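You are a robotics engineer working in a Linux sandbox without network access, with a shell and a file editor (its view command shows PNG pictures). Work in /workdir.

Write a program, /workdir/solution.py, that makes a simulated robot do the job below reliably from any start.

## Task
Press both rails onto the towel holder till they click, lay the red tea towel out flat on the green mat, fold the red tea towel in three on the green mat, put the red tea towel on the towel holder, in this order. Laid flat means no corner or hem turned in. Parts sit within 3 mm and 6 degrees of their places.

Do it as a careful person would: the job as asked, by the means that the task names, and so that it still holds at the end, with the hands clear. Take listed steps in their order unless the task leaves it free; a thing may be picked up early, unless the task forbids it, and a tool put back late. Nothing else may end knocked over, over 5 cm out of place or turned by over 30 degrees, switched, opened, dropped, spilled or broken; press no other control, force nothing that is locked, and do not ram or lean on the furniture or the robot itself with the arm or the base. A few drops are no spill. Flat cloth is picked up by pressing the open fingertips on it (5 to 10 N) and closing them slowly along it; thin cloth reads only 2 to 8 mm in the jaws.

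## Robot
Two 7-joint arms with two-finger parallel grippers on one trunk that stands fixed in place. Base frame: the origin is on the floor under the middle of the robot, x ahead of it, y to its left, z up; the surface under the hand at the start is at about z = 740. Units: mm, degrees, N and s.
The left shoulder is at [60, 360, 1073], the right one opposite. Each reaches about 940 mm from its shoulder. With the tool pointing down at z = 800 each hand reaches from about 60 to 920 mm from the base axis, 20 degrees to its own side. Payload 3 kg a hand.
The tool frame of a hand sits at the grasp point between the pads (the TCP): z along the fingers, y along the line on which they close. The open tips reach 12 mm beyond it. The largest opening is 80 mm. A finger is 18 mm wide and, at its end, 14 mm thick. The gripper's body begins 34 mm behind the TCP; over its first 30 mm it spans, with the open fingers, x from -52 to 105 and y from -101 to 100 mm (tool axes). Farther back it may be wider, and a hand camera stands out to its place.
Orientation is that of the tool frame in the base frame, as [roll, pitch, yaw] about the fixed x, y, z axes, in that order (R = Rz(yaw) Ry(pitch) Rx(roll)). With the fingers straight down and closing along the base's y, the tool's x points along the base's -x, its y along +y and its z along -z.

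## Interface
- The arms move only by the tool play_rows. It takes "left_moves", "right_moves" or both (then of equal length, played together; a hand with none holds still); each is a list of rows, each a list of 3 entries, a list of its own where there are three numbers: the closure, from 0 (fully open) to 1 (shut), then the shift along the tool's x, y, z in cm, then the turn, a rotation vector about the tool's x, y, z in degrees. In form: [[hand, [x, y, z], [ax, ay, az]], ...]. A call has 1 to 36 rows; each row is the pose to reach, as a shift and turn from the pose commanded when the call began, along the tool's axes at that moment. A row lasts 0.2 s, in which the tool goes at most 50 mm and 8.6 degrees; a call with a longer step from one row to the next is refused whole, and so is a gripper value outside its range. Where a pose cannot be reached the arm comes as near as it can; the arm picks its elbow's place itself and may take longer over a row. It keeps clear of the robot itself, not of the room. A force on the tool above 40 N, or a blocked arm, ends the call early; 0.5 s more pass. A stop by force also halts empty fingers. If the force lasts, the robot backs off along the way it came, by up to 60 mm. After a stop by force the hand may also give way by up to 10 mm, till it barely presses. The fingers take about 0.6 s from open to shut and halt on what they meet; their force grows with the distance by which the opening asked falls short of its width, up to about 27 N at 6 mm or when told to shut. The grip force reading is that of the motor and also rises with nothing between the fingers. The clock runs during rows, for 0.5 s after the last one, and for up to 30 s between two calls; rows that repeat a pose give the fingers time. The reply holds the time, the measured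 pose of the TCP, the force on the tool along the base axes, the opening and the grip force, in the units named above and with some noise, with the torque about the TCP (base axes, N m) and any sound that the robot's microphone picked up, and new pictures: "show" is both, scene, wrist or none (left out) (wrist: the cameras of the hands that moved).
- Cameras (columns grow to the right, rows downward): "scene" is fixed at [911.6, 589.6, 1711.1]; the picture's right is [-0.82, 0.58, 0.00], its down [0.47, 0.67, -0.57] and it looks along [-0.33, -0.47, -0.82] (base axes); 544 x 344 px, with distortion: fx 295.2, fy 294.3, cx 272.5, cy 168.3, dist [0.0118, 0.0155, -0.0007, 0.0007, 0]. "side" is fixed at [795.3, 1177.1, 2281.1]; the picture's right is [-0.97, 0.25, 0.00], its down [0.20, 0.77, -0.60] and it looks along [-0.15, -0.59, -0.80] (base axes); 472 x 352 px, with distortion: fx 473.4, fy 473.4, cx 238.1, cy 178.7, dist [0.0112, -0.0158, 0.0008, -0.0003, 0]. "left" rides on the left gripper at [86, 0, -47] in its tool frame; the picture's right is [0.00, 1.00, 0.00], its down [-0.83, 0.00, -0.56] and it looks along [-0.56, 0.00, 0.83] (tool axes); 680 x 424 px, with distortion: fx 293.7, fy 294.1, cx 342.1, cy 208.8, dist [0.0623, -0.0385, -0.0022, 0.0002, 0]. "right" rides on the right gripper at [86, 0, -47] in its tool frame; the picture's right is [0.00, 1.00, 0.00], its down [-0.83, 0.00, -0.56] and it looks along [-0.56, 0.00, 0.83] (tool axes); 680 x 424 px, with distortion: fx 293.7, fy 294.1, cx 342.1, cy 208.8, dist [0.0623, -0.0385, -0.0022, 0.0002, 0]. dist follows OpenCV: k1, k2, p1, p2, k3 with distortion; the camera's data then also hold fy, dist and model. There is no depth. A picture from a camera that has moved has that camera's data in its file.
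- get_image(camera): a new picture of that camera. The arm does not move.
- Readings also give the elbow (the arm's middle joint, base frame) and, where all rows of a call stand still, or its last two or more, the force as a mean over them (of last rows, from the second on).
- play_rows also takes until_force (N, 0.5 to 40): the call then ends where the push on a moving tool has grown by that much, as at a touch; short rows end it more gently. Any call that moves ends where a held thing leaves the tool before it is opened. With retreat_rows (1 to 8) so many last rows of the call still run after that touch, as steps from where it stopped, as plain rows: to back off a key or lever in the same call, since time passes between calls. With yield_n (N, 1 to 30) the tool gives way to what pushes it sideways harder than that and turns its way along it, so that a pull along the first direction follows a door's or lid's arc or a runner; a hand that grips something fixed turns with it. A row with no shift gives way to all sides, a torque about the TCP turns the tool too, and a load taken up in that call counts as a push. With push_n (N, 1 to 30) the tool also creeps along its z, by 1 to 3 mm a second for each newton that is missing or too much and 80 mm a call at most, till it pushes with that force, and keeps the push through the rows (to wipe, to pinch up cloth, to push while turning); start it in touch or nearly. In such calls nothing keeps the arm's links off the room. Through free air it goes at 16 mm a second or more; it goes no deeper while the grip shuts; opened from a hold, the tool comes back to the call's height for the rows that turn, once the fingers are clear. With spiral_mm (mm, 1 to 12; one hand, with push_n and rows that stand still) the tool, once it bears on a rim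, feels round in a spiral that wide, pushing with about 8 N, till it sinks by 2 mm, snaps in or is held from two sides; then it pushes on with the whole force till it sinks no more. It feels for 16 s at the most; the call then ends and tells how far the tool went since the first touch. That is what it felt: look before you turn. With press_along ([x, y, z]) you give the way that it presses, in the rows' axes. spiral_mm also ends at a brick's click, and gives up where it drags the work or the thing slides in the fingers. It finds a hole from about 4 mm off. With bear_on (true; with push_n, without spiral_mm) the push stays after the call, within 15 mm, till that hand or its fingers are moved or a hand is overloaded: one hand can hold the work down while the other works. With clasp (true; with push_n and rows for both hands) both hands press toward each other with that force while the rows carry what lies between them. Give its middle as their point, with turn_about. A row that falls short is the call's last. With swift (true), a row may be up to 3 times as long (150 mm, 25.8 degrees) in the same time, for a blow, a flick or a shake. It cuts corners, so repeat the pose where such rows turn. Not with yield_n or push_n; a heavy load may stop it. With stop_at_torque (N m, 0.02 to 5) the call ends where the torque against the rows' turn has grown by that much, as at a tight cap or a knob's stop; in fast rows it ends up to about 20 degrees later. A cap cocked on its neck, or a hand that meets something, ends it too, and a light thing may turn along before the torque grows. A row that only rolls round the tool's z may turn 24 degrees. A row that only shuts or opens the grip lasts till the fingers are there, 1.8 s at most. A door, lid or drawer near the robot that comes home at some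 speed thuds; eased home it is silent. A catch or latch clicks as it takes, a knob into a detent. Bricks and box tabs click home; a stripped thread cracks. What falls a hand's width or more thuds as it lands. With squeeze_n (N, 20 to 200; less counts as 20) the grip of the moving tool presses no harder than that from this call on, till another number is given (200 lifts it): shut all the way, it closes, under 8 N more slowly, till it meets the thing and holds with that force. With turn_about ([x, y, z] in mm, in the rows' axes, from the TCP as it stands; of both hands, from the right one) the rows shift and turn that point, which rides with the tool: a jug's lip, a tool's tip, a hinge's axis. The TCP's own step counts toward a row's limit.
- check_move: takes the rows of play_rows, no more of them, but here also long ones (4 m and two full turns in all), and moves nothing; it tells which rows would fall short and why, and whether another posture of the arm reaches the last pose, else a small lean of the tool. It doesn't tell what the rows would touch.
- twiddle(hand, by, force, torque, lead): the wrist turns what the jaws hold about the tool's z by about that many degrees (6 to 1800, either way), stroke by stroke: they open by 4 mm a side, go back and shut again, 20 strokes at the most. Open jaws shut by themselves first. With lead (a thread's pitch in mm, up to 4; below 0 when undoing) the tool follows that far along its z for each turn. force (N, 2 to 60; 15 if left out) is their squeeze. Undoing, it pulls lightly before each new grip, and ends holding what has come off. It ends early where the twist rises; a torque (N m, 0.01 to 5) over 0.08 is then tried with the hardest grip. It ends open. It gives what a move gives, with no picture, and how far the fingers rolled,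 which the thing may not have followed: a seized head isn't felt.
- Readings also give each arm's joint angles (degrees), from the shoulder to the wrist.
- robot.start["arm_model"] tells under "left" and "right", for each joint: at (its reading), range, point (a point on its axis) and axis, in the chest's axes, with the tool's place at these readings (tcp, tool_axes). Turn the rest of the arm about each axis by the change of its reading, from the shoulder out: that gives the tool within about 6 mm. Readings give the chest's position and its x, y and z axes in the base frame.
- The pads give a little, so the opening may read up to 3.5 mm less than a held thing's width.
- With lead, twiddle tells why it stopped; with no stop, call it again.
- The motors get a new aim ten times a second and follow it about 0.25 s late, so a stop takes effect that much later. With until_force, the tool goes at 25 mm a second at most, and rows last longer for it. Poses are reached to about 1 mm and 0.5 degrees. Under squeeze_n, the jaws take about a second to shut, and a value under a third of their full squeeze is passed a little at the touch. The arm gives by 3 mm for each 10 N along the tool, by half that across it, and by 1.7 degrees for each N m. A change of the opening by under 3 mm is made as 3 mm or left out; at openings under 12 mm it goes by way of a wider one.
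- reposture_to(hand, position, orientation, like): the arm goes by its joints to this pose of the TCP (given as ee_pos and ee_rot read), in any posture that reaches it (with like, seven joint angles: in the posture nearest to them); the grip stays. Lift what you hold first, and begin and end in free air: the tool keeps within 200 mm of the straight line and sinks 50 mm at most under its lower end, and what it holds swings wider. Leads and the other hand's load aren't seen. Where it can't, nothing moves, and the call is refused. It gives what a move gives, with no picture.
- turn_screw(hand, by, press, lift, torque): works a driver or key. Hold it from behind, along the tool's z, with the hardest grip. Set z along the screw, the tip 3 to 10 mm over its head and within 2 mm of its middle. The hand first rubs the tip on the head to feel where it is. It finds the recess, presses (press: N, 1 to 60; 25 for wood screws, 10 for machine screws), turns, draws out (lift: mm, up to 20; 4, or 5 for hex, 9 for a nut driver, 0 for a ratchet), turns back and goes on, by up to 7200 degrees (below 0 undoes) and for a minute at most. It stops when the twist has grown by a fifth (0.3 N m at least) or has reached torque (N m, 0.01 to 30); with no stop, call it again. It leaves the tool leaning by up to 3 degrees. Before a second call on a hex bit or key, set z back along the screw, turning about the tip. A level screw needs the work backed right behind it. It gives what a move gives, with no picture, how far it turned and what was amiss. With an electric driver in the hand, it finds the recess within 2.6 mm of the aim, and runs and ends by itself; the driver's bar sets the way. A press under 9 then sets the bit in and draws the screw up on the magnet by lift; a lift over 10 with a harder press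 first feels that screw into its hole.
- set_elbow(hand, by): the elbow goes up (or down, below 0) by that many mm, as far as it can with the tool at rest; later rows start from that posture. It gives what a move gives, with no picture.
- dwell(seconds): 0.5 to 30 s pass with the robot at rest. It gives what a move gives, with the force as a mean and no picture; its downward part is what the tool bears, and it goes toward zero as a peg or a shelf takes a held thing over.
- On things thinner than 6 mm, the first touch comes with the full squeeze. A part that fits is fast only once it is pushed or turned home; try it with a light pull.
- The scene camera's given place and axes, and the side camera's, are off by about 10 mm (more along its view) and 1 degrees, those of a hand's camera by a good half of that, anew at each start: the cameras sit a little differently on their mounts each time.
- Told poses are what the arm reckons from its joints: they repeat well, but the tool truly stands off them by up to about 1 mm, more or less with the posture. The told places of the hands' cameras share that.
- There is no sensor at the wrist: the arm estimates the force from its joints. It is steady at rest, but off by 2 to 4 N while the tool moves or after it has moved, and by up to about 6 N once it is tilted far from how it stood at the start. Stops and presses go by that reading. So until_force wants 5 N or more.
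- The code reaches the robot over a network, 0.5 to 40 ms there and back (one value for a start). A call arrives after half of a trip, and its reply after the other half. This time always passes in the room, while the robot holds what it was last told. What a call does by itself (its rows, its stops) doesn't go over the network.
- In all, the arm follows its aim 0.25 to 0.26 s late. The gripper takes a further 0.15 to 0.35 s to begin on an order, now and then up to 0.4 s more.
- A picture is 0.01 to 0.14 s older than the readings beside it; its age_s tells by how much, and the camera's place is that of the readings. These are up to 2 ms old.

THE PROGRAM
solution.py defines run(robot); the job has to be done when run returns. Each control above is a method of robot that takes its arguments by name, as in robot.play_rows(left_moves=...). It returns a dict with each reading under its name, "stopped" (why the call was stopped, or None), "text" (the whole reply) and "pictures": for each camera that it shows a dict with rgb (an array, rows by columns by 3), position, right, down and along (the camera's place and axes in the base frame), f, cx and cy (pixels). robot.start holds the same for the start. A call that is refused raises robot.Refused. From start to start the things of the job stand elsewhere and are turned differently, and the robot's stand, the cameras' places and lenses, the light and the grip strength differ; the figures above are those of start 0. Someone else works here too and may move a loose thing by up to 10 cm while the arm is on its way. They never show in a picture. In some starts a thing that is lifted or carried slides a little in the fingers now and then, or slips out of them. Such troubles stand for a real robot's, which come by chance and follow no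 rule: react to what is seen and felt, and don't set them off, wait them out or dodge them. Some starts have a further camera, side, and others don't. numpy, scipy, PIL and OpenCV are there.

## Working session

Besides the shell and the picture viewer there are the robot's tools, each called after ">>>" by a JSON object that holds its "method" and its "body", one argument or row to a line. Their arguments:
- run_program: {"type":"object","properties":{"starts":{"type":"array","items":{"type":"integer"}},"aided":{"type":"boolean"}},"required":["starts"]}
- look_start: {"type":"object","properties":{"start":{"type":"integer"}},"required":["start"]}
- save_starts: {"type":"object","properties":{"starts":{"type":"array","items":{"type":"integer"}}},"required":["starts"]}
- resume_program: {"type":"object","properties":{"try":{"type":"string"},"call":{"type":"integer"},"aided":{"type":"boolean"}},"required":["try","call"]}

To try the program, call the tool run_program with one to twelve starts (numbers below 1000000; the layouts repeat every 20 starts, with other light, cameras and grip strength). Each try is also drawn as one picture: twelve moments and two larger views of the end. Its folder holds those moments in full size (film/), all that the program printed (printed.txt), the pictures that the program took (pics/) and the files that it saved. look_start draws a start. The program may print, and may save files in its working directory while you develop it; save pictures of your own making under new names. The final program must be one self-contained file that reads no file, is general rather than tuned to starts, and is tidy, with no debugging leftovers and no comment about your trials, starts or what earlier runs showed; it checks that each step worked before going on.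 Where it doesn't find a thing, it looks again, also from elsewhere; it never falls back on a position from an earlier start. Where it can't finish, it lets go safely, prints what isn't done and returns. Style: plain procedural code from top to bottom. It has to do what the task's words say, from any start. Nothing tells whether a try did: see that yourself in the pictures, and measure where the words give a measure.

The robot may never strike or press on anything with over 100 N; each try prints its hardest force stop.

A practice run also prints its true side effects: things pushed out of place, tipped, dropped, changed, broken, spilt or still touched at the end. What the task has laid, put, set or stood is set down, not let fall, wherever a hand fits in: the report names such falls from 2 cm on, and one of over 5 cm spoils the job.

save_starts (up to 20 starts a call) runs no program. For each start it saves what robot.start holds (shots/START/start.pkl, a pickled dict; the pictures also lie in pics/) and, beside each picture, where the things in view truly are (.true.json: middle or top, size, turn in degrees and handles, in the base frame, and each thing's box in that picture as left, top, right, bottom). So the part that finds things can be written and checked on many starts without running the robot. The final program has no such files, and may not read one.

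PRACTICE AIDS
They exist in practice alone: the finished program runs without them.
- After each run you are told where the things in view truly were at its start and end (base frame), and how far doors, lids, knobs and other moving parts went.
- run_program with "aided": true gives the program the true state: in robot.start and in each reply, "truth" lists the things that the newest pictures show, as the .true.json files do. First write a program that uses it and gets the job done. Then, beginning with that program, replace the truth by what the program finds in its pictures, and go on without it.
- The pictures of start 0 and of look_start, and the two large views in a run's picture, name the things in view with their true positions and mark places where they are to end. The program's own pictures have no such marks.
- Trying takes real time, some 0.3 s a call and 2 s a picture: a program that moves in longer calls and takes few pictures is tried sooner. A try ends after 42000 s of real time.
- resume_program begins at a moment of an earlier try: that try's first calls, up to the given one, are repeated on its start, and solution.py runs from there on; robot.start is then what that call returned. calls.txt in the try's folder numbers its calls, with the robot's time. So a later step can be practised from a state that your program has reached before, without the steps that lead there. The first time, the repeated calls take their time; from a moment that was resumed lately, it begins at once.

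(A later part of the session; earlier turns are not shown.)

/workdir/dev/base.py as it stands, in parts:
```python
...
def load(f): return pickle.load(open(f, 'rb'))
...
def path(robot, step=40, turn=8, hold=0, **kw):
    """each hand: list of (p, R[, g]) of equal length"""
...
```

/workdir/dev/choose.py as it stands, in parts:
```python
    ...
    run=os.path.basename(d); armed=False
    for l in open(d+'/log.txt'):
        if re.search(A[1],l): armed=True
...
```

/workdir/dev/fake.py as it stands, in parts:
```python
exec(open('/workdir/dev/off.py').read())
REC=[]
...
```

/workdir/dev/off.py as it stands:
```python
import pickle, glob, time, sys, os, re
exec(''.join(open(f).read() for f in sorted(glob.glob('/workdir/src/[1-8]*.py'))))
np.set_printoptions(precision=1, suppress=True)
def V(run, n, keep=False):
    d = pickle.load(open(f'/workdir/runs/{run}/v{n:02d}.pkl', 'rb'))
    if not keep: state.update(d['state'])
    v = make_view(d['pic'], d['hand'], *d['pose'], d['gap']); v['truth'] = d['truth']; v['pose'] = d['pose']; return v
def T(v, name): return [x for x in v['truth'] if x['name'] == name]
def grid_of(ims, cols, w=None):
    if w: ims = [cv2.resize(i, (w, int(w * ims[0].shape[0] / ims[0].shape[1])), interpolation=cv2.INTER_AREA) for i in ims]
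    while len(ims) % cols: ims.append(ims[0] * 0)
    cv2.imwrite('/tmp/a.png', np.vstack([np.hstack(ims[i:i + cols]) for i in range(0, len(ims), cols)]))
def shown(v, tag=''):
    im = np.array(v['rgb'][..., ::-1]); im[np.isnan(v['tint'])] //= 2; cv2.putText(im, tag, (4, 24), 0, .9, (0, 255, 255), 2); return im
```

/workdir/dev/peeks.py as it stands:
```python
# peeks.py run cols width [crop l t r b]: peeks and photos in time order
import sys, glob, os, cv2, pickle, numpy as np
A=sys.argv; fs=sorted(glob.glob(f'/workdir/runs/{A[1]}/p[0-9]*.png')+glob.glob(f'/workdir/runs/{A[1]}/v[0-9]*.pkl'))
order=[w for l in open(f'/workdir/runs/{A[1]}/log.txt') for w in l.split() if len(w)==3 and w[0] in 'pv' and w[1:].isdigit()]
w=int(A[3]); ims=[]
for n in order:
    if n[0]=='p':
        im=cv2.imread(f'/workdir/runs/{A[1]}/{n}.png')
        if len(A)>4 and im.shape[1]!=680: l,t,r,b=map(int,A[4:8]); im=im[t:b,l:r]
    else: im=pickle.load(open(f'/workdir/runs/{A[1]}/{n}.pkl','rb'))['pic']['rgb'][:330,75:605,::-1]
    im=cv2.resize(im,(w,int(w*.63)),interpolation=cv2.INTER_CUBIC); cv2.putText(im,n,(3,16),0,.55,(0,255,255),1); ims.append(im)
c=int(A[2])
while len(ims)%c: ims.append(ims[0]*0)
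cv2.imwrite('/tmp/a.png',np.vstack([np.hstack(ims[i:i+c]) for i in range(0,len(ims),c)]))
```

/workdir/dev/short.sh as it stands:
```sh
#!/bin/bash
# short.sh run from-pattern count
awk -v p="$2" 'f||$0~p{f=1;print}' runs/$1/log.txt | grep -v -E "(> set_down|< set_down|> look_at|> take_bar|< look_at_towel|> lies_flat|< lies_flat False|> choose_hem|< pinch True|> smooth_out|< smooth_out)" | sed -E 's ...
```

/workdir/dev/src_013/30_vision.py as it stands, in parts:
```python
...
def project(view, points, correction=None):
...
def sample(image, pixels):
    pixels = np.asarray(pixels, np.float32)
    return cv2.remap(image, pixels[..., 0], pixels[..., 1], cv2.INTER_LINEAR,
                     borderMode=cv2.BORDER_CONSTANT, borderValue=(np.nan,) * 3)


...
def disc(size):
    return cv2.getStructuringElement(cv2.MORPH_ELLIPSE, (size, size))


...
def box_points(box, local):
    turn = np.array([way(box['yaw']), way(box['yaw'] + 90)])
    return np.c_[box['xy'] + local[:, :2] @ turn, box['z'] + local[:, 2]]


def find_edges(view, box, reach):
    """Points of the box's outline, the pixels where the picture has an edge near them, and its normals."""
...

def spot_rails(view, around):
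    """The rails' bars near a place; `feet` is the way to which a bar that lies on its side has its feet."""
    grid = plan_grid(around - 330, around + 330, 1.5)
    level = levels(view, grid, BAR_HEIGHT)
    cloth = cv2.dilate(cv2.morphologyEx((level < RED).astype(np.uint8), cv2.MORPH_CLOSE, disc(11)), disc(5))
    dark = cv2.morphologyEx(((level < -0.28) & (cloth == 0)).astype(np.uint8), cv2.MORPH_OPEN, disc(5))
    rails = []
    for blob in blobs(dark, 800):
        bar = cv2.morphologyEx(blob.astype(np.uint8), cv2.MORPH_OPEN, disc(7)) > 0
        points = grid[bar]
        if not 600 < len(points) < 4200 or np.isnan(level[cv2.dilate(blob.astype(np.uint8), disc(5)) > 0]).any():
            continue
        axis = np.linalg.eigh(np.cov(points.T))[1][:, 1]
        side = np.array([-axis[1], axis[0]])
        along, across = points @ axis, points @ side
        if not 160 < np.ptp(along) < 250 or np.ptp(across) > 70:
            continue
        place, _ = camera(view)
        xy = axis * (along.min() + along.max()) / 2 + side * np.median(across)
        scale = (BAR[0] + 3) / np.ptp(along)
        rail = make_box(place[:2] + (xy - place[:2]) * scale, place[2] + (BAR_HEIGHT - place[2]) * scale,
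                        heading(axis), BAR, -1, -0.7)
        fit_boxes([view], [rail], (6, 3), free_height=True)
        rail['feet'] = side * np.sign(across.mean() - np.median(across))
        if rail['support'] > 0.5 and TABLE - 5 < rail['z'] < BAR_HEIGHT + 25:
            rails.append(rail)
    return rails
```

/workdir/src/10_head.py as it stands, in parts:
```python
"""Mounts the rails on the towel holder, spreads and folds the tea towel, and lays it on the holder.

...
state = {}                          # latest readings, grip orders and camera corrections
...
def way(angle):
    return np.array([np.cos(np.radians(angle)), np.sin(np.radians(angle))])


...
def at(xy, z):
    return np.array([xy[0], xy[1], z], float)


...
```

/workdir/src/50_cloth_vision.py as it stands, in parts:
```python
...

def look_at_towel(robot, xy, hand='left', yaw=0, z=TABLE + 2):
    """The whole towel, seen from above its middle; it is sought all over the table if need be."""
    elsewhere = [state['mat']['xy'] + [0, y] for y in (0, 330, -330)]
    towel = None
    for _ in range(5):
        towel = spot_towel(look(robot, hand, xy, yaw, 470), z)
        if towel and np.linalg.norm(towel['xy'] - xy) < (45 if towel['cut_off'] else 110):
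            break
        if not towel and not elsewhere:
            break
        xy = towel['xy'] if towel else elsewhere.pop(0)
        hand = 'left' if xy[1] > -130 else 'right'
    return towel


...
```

```bash
cd /workdir; dev/short.sh 019_start5 "" 70 240; python3 dev/peeks.py 019_start5 4 450
```

```text
 36.4 9 photo v01 right call 27 0.2
 38.2 15 photo v02 right call 29 0.2
 38.2 16 < look_at_holder True w 14.1 13.4
 38.2 16 > mount_rail ({xy:[563.0, -389.2] z:792.5 yaw:85.7 support:1.03 feet:[-1.0, 0.1]} -1)
 41.9 26 photo v03 right call 31 0.2
 45.9 38 < take_bar True w 14.1 17.9
 50.0 58 ! call 37 {'until_force': 6} r [627.0, -394.9, 787.9] F[-0.8, -0.8, 0.8] w17.9 miss 19 []
 50.0 58 > press_home (0)
 52.0 68 ! call 38 {'push_n': 22} r [627.5, -394.9, 787.6] F[-5.8, 0.3, 21.2] w17.9 miss 1 []
 53.9 77 ! call 39 {'push_n': 30} r [627.4, -394.6, 784.9] F[-10.1, 1.7, 28.9] w17.9 miss 3 ['heard: snap']
 53.9 77 < press_home True w 14.1 17.9
 57.1 89 ! call 41 {} r [626.7, -394.7, 841.2] F[1.1, 0.2, 1.9] w44.2 miss 14 []
 57.1 89 < mount_rail True w 14.1 44.2
 60.5 99 photo v04 right call 43 0.2
 62.1 104 photo v05 right call 45 0.2
 65.8 114 photo v06 right call 47 0.2
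 65.8 115 < look_at_holder True w 14.1 14.1
 65.8 115 > stand_up ({xy:[439.7, -380.7] z:776.3 yaw:85.9 support:0.91 feet:[1.0, -0.1]})
 68.6 124 photo v07 right call 49 0.2
 72.8 138 < take_bar True w 14.1 17.9
 76.5 156 peek p01 travel [399.6, 479.8, 1059.7] [558.9, -108.6, 862.7] call 54 w 14.1 17.9 0.2
 84.2 189 peek p02 travel [561.7, 82.3, 858.9] [558.5, -108.6, 862.3] call 57 w 59.5 17.9 0.2
 93.4 230 peek p03 travel [559.9, 81.4, 791.0] [398.7, -368.5, 1060.5] call 62 w 17.9 13.8 0.2
 95.2 238 ! call 63 {'until_force': 6} l [560.2, 80.9, 774.1] F[-0.3, 2.0, 0.9] w17.9 miss 5 c []
 97.5 244 < stand_up None w 49.9 13.8
 100.8 254 photo v08 right call 67 0.2
 102.5 260 photo v09 right call 69 0.2
 106.2 269 photo v10 right call 71 0.2
 109.9 280 photo v11 right call 73 0.2
 112.0 287 photo v12 right call 75 0.2
 112.0 288 < look_at_holder False w 14.1 13.8
 113.7 294 photo v13 right call 77 0.2
 116.3 301 photo v14 right call 79 0.2
 116.3 301 > mount_rail ({xy:[560.5, -15.4] z:777.7 yaw:90.0 support:1.06 feet:[-1.0, -0.0]} 1)
 119.5 309 photo v15 right call 81 0.2
 123.3 320 < take_bar True w 14.1 17.9
 130.5 350 ! call 87 {'until_force': 6} r [427.3, -379.3, 786.4] F[1.0, -0.7, -2.5] w17.9 miss 17 ['heard: snap']
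 130.5 350 > press_home (1)
 132.4 359 ! call 88 {'push_n': 22} r [427.3, -379.3, 786.2] F[-6.4, -1.2, 20.3] w17.9 miss 0 []
 132.4 359 < press_home True w 14.1 17.9
 135.5 370 ! call 90 {} r [427.9, -380.0, 849.5] F[0.0, -2.0, -1.0] w44.2 miss 7 []
 135.5 370 < mount_rail True w 14.1 44.2
 138.8 379 photo v16 right call 92 0.2
 140.5 384 photo v17 right call 94 0.2
 144.1 394 photo v18 right call 96 0.2
 147.4 404 photo v19 right call 98 0.2
 147.4 404 < look_at_holder True w 14.1 14.1
```

View /tmp/a.png

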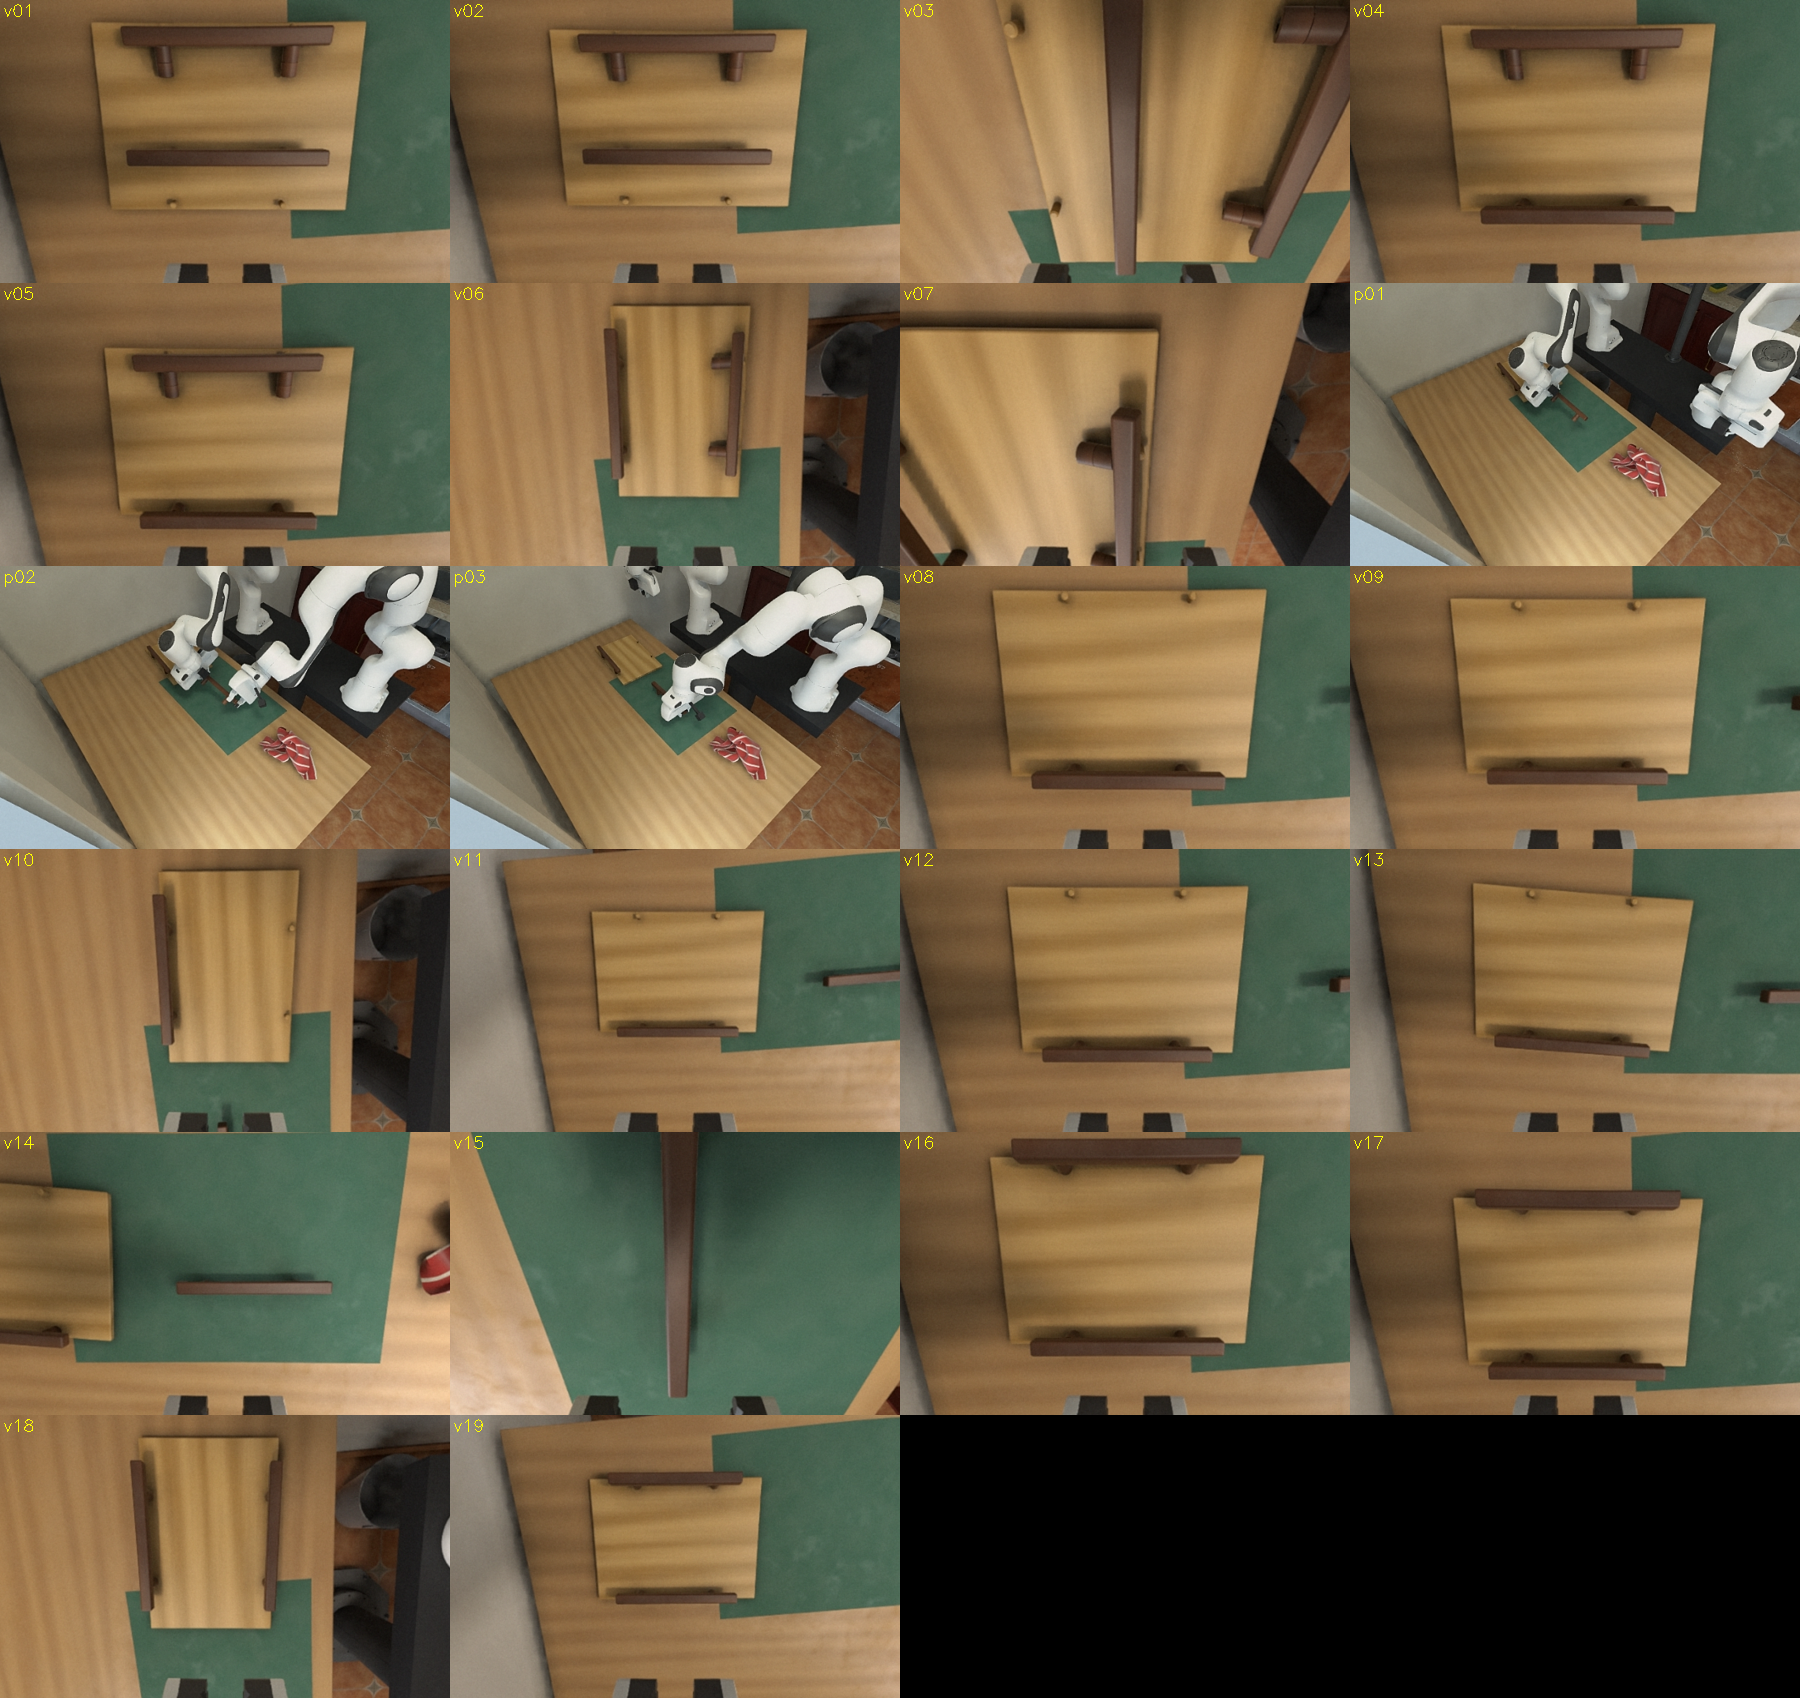

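```bash
cd /workdir; cat > /tmp/t.py <<'EOF'
exec(open('/workdir/dev/off.py').read())
from multiprocessing import Pool
def one(a):
    run,n=a; v=V(run,n)
    if not v['truth'] or v['hand']!='right' or v['pose'][0][2]<930 or 'right' not in state['tints'] or 'board' not in state: return []
    H=[t for t in T(v,'towel holder') if 'centre' in t]
    if not H: return []
    out=[]; rails=spot_rails(v,state['board']['xy'])
    for t in T(v,'side rail'):
        c=np.array(t['centre']); ends=project(v,[at(c[:2]+s*110*way(t['yaw']+90),793) for s in (-1,1)])
        if np.isnan(sample(v['tint'],np.array([np.linspace(*ends,9)]))).any(): continue
        m=[r for r in rails if np.linalg.norm(r['xy']-c[:2])<25]
        out.append((run,n,t['tilt'],c[2],round(m[0]['z'],1) if m else None,round(m[0]['support'],2) if m else None, round(v['pose'][0][2])))
    return out
jobs=[]
for d in sorted(glob.glob('/workdir/runs/013*')+glob.glob('/workdir/runs/019*')+glob.glob('/workdir/runs/012*')):
    L=open(d+'/log.txt').read(); k=L.find('look_at_towel'); L=L[:k] if k>0 else L
    jobs+=[(os.path.basename(d),int(x)) for x in re.findall(r'photo v(\d+) right',L) if int(x)>6 or '019' in d]
R=sum(Pool(4).map(one,jobs),[])
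pickle.dump(R,open('/tmp/R.pkl','wb'))
up=[r for r in R if r[2]<10]; z=np.array([r[4]-r[3]-15 for r in up if r[4]]); print(len(up),'z err',np.percentile(z,[0,5,50,95,100]))
print('missed',[(r[0],r[1],r[2]) for r in R if r[4] is None])
print('lying',[(r[0][4:],r[1],r[2],r[3],r[4],r[5]) for r in R if r[2]>=10 and r[4]])
EOF
nproc; time python3 /tmp/t.py
```

```text
2
625 z err [-31.1  -5.4  -1.4   4.7  12.4]
missed [('012_start1', 7, 0), ('012_start1', 9, 0), ('012_start1', 26, 0), ('012_start1', 73, 0), ('012_start14', 37, 0), ('012_start14', 40, 0), ('012_start19', 13, 0), ('012_start19', 20, 0), ('012_start19', 24, 0), ('012_start19', 28, 0), ('012_start19', 36, 0), ('012_start19', 46, 0), ('012_start2', 21, 90), ('012_start2', 24, 90), ('012_start2', 30, 90), ('012_start4', 22, 0), ('012_start4', 22, 0), ('012_start4', 34, 0), ('012_start6', 23, 0), ('012_start6', 25, 0), ('012_start6', 31, 0), ('012_start6', 32, 0), ('012_start6', 36, 0), ('012_start6', 39, 0), ('012_start7', 12, 0), ('012_start7', 12, 0), ('013_start0', 13, 0), ('013_start0', 18, 0), ('013_start0', 19, 0), ('013_start1', 9, 0), ('013_start1', 12, 0), ('013_start19', 9, 0), ('013_start19', 12, 0), ('013_start3', 9, 0), ('013_start3', 14, 0), ('013_start3', 17, 0), ('013_start3', 20, 0), ('013_start5', 9, 72), ('013_start5', 10, 72), ('013_start5', 13, 69), ('013_start5', 20, 69), ('013_start5', 25, 69), ('013_start5', 30, 72), ('013_start6', 11, 0), ('013_start6', 11, 0), ('013_start6', 13, 0), ('013_start6', 16, 0), ('013_start7', 13, 0), ('013_start8', 9, 0), ('013_start8', 12, 0), ('013_start8', 15, 0), ('013_start8', 16, 0), ('013_start9', 11, 0), ('019_start5', 1, 72), ('019_start5', 4, 72), ('019_start5', 4, 0), ('019_start5', 5, 0), ('019_start5', 8, 0), ('019_start5', 11, 0), ('019_start5', 14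, 0), ('019_start5', 16, 0), ('019_start5', 17, 0)]
lying [('start0', 31, 90, np.float64(749.0), np.float64(751.4), np.float64(0.72)), ('start0', 32, 90, np.float64(749.0), np.float64(751.7), np.float64(0.74)), ('start0', 33, 90, np.float64(749.0), np.float64(754.4), np.float64(0.94)), ('start2', 27, 90, np.float64(749.0), np.float64(756.5), np.float64(0.51)), ('start5', 11, 72, np.float64(770.0), np.float64(777.1), np.float64(0.9)), ('start5', 14, 69, np.float64(771.0), np.float64(778.8), np.float64(0.71)), ('start5', 16, 70, np.float64(771.0), np.float64(778.6), np.float64(0.53)), ('start5', 18, 70, np.float64(771.0), np.float64(778.8), np.float64(0.54)), ('start5', 21, 69, np.float64(771.0), np.float64(779.0), np.float64(0.79)), ('start5', 23, 70, np.float64(771.0), np.float64(778.9), np.float64(0.51)), ('start5', 26, 69, np.float64(771.0), np.float64(778.7), np.float64(0.75)), ('start5', 28, 68, np.float64(771.0), np.float64(779.1), np.float64(0.76)), ('start5', 31, 72, np.float64(770.0), np.float64(777.7), np.float64(0.56)), ('start5', 2, 72, np.float64(770.0), np.float64(777.9), np.float64(0.56)), ('start5', 5, 72, np.float64(770.0), np.float64(773.8), np.float64(0.93)), ('start5', 6, 72, np.float64(770.0), np.float64(776.3), np.float64(0.91))]
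real	0m30.013s
user	0m55.397s
sys	0m3.516s
```

```bash
cd /workdir; cat > /tmp/t2.py <<'EOF'
exec(open('/workdir/dev/off.py').read())
R=pickle.load(open('/tmp/R.pkl','rb'))
print('low',[(r[0][4:],r[1],r[4],r[5],r[6]) for r in R if r[2]<10 and r[4] and r[4]-r[3]-15<-6.5])
src=open('/workdir/src/30_vision.py').read(); src=src[src.index('def spot_rails'):]
src=src.replace("""        if not 600 < len(points) < 4200 or np.isnan(level[cv2.dilate(blob.astype(np.uint8), disc(5)) > 0]).any():
""","""        if not 600 < len(points) < 4200 or np.isnan(level[cv2.dilate(blob.astype(np.uint8), disc(5)) > 0]).any():
            WHY.append(('n',len(points)))
""").replace("""np.ptp(across) > 70:
""","""np.ptp(across) > 70:
            WHY.append(('size',round(np.ptp(along)),round(np.ptp(across))))
""").replace("""            rails.append(rail)
""","""            rails.append(rail)
        else: WHY.append(('sup',round(rail['support'],2),round(rail['z'])))
    global DARK; DARK=(level,dark)
""")
exec(src); ims=[]
for run,n in sorted({(r[0],r[1]) for r in R if r[4] is None and r[0][:3]!='012'}):
    WHY=[]; v=V(run,n); k=spot_rails(v,state['board']['xy']); print(run,n,len(k),WHY)
    im=np.clip(np.nan_to_num(DARK[0])*110+128,0,255).astype(np.uint8); im=cv2.cvtColor(im,cv2.COLOR_GRAY2BGR); im[DARK[1]>0,2]=255
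    im=np.ascontiguousarray(im[80:360,80:360][::-1,::-1]); cv2.putText(im,f'{run[4:]}:{n}',(3,14),0,.5,(0,255,255),1); ims.append(im)
grid_of(ims[:28],7)
EOF
python3 /tmp/t2.py | sed 's/np.float64//g'
```

```text
low [('start1', 31, (786.1), (1.06), 1163), ('start1', 39, (771.2), (0.9), 1079), ('start1', 52, (772.7), (0.87), 1077), ('start1', 52, (786.3), (0.96), 1077), ('start14', 40, (762.3), (0.88), 1038), ('start6', 25, (784.8), (1.06), 1162), ('start6', 33, (747.9), (0.87), 1163), ('start7', 21, (786.4), (1.04), 1064), ('start1', 15, (766.6), (0.97), 951)]
013_start0 13 1 [('sup', (0.43), 808)]
013_start0 18 1 [('sup', (0.43), 783)]
013_start0 19 1 [('n', 1147)]
013_start1 9 1 [('n', 3074), ('n', 1760)]
013_start1 12 1 [('n', 3176), ('n', 1794)]
013_start19 9 1 [('sup', (0.44), 806)]
013_start19 12 1 [('sup', (0.49), 797)]
013_start3 9 1 [('n', 23891), ('sup', (0.34), 803)]
013_start3 14 1 [('n', 24209), ('sup', (0.54), 863)]
013_start3 17 1 [('n', 24339), ('sup', (0.47), 781)]
013_start3 20 1 [('n', 24120), ('sup', (0.46), 810)]
013_start5 9 1 [('sup', (0.15), 778)]
013_start5 10 1 [('sup', (0.44), 778)]
013_start5 13 1 [('sup', (0.46), 779)]
013_start5 20 1 [('sup', (0.41), 780)]
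013_start5 25 1 [('sup', (0.47), 780)]
013_start5 30 1 [('sup', (0.18), 783)]
013_start6 11 0 [('sup', (0.47), 781), ('sup', (0.46), 797)]
013_start6 13 1 [('n', 12973), ('size', 144, 117), ('sup', (0.24), 804)]
013_start6 16 1 [('sup', (0.06), 806)]
013_start7 13 1 [('sup', (0.4), 794), ('n', 958)]
013_start8 9 1 [('n', 1800)]
013_start8 12 1 [('n', 1796)]
013_start8 15 1 [('n', 1784)]
013_start8 16 1 [('sup', (0.49), 798)]
013_start9 11 1 [('n', 4531), ('sup', (0.47), 793), ('size', 108, 55)]
019_start5 1 1 [('sup', (0.16), 783)]
019_start5 4 0 [('sup', (0.25), 789), ('sup', (0.43), 797)]
019_start5 5 1 [('n', 1631)]
019_start5 8 0 [('sup', (0.5), 796)]
019_start5 11 1 []
019_start5 14 0 [('n', 1407)]
019_start5 16 1 [('sup', (0.38), 796)]
019_start5 17 1 [('n', 1488)]
```

View /tmp/a.png

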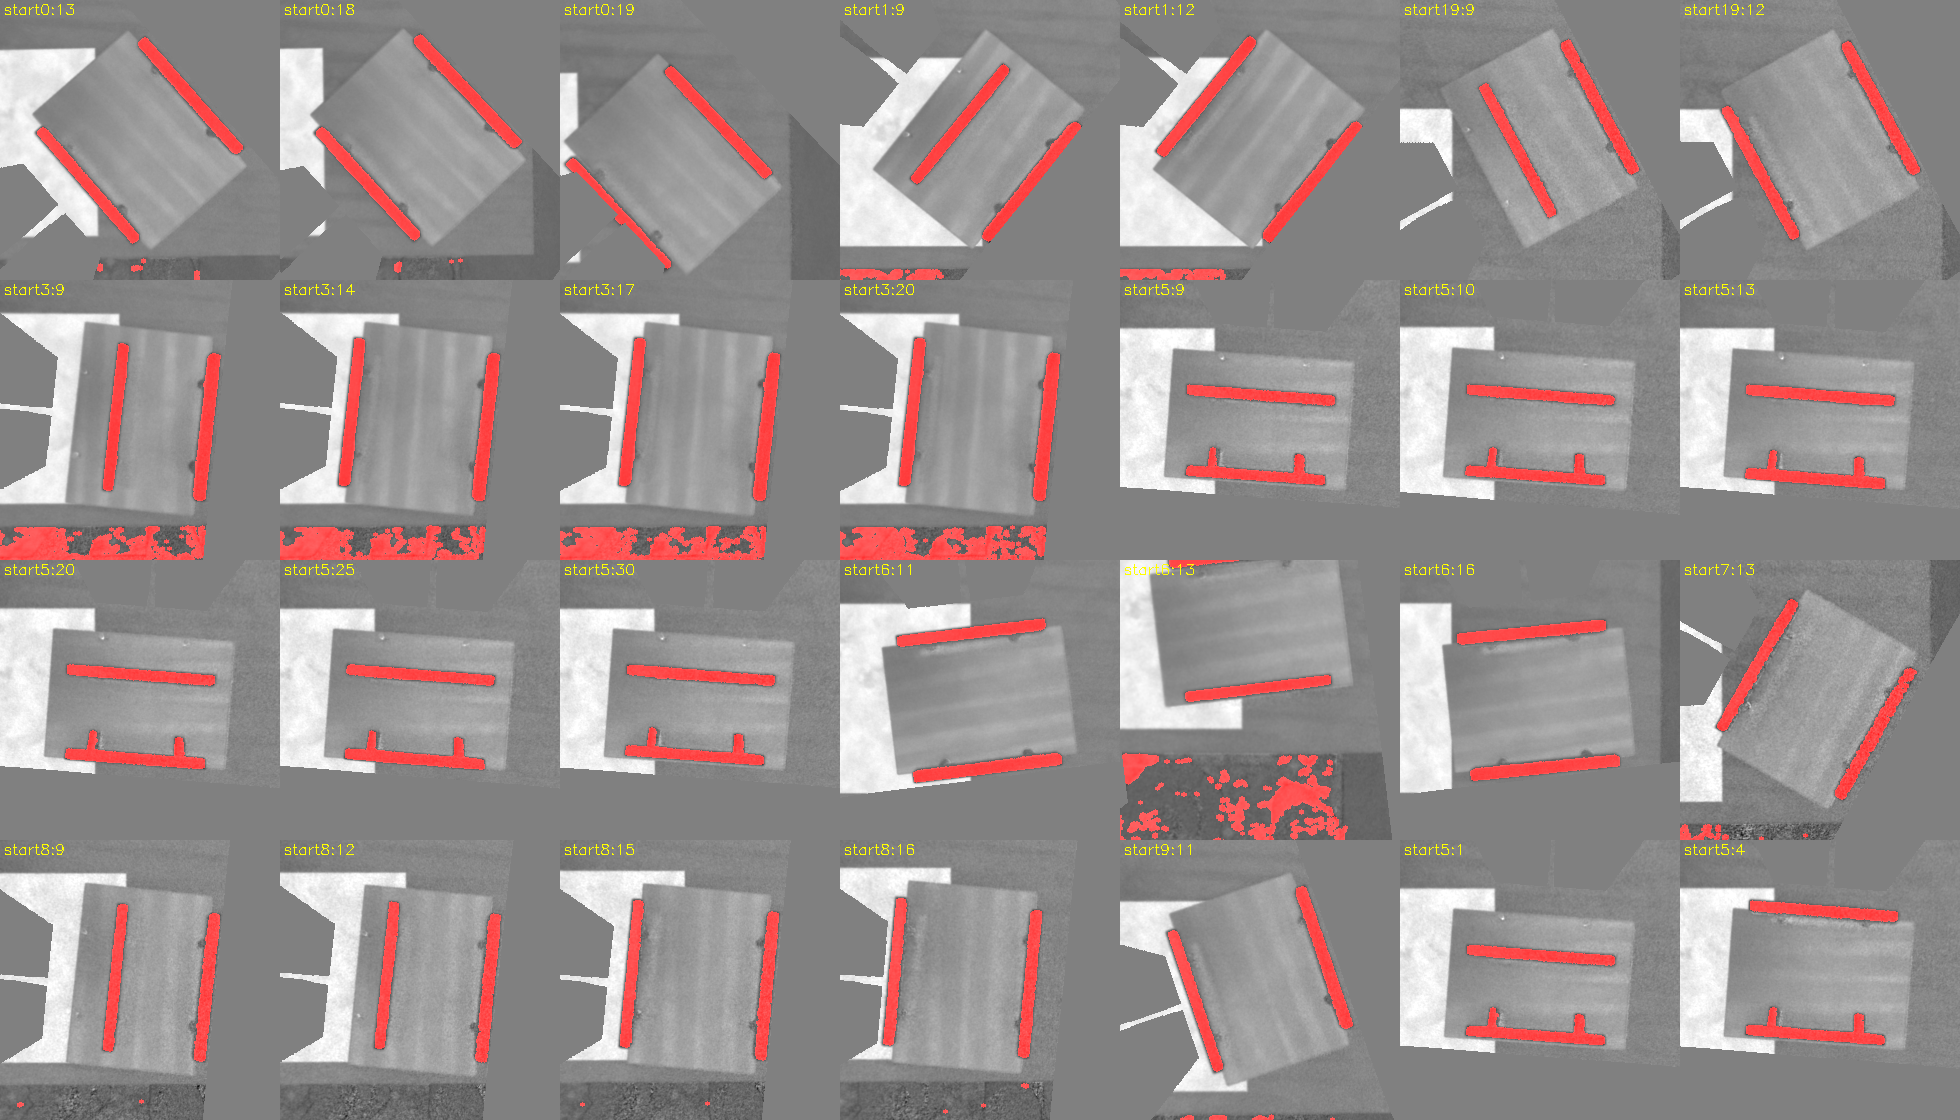

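```bash
cd /workdir; cat > /tmp/t2.py <<'EOF'
exec(open('/workdir/dev/off.py').read())
fb=fit_boxes; ims=[]
def fit_boxes(views,boxes,reaches,**k):
    b=boxes[0]; b0=dict(b); v=views[0]; l,p,nn=find_edges(v,b,6); fb(views,boxes,reaches,**k)
    print('  z0 %.0f -> %.0f swell %.1f sup %.2f n %d'%(b0['z'],b['z'],b['swell'],b['support'],len(p)), b0['xy'],b['xy'])
    if b['support']<.52:
        c=project(v,at(b['xy'],b['z']))[0]; K=4
        t=np.clip((np.nan_to_num(v['tint'])-state['tints']['right'][0])*300+140,0,255).astype(np.uint8)
        im=cv2.resize(cv2.cvtColor(t,cv2.COLOR_GRAY2BGR),None,fx=K,fy=K,interpolation=cv2.INTER_NEAREST)
        for q in p: cv2.circle(im,tuple(int((x+.5)*K) for x in q),3,(0,255,0),-1)
        for q in project(v,box_points(b0,l)): cv2.circle(im,tuple(int((x+.5)*K) for x in q),2,(0,0,255),-1)
        im=cv2.copyMakeBorder(im,700,700,700,700,0); x,y=int(c[0]*K)+700,int(c[1]*K)+700
        ims.append(im[y-110:y+110,x-620:x+620])
for run,n in (('013_start6',11),('019_start5',4),('013_start19',12),('013_start3',17)):
    print(run,n); v=V(run,n); spot_rails(v,state['board']['xy'])
grid_of(ims[:6],1)
EOF
python3 /tmp/t2.py | sed 's/np.float64//g'
```

```text
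013_start6 11
  z0 794 -> 781 swell 4.7 sup 0.47 n 37 [ 516.2 -387.5] [ 507.3 -388.3]
  z0 794 -> 797 swell -2.8 sup 0.46 n 72 [ 717.4 -363.2] [ 716.  -362.7]
019_start5 4
  z0 773 -> 789 swell -1.3 sup 0.25 n 65 [ 440.  -381.4] [ 441.2 -386.2]
  z0 791 -> 797 swell -2.8 sup 0.43 n 72 [ 630.3 -394.3] [ 627.4 -393. ]
013_start19 12
  z0 794 -> 795 swell -2.4 sup 0.51 n 41 [ 734.6 -557.4] [ 734.  -555.6]
  z0 794 -> 797 swell -2.6 sup 0.49 n 69 [ 637.9 -377.6] [ 639.1 -379.1]
013_start3 17
  z0 793 -> 781 swell -0.8 sup 0.47 n 37 [ 440.1 -344.7] [ 353.6 -337.5]
  z0 792 -> 797 swell -2.6 sup 1.01 n 71 [ 462.  -143.5] [ 461.8 -144.8]
```

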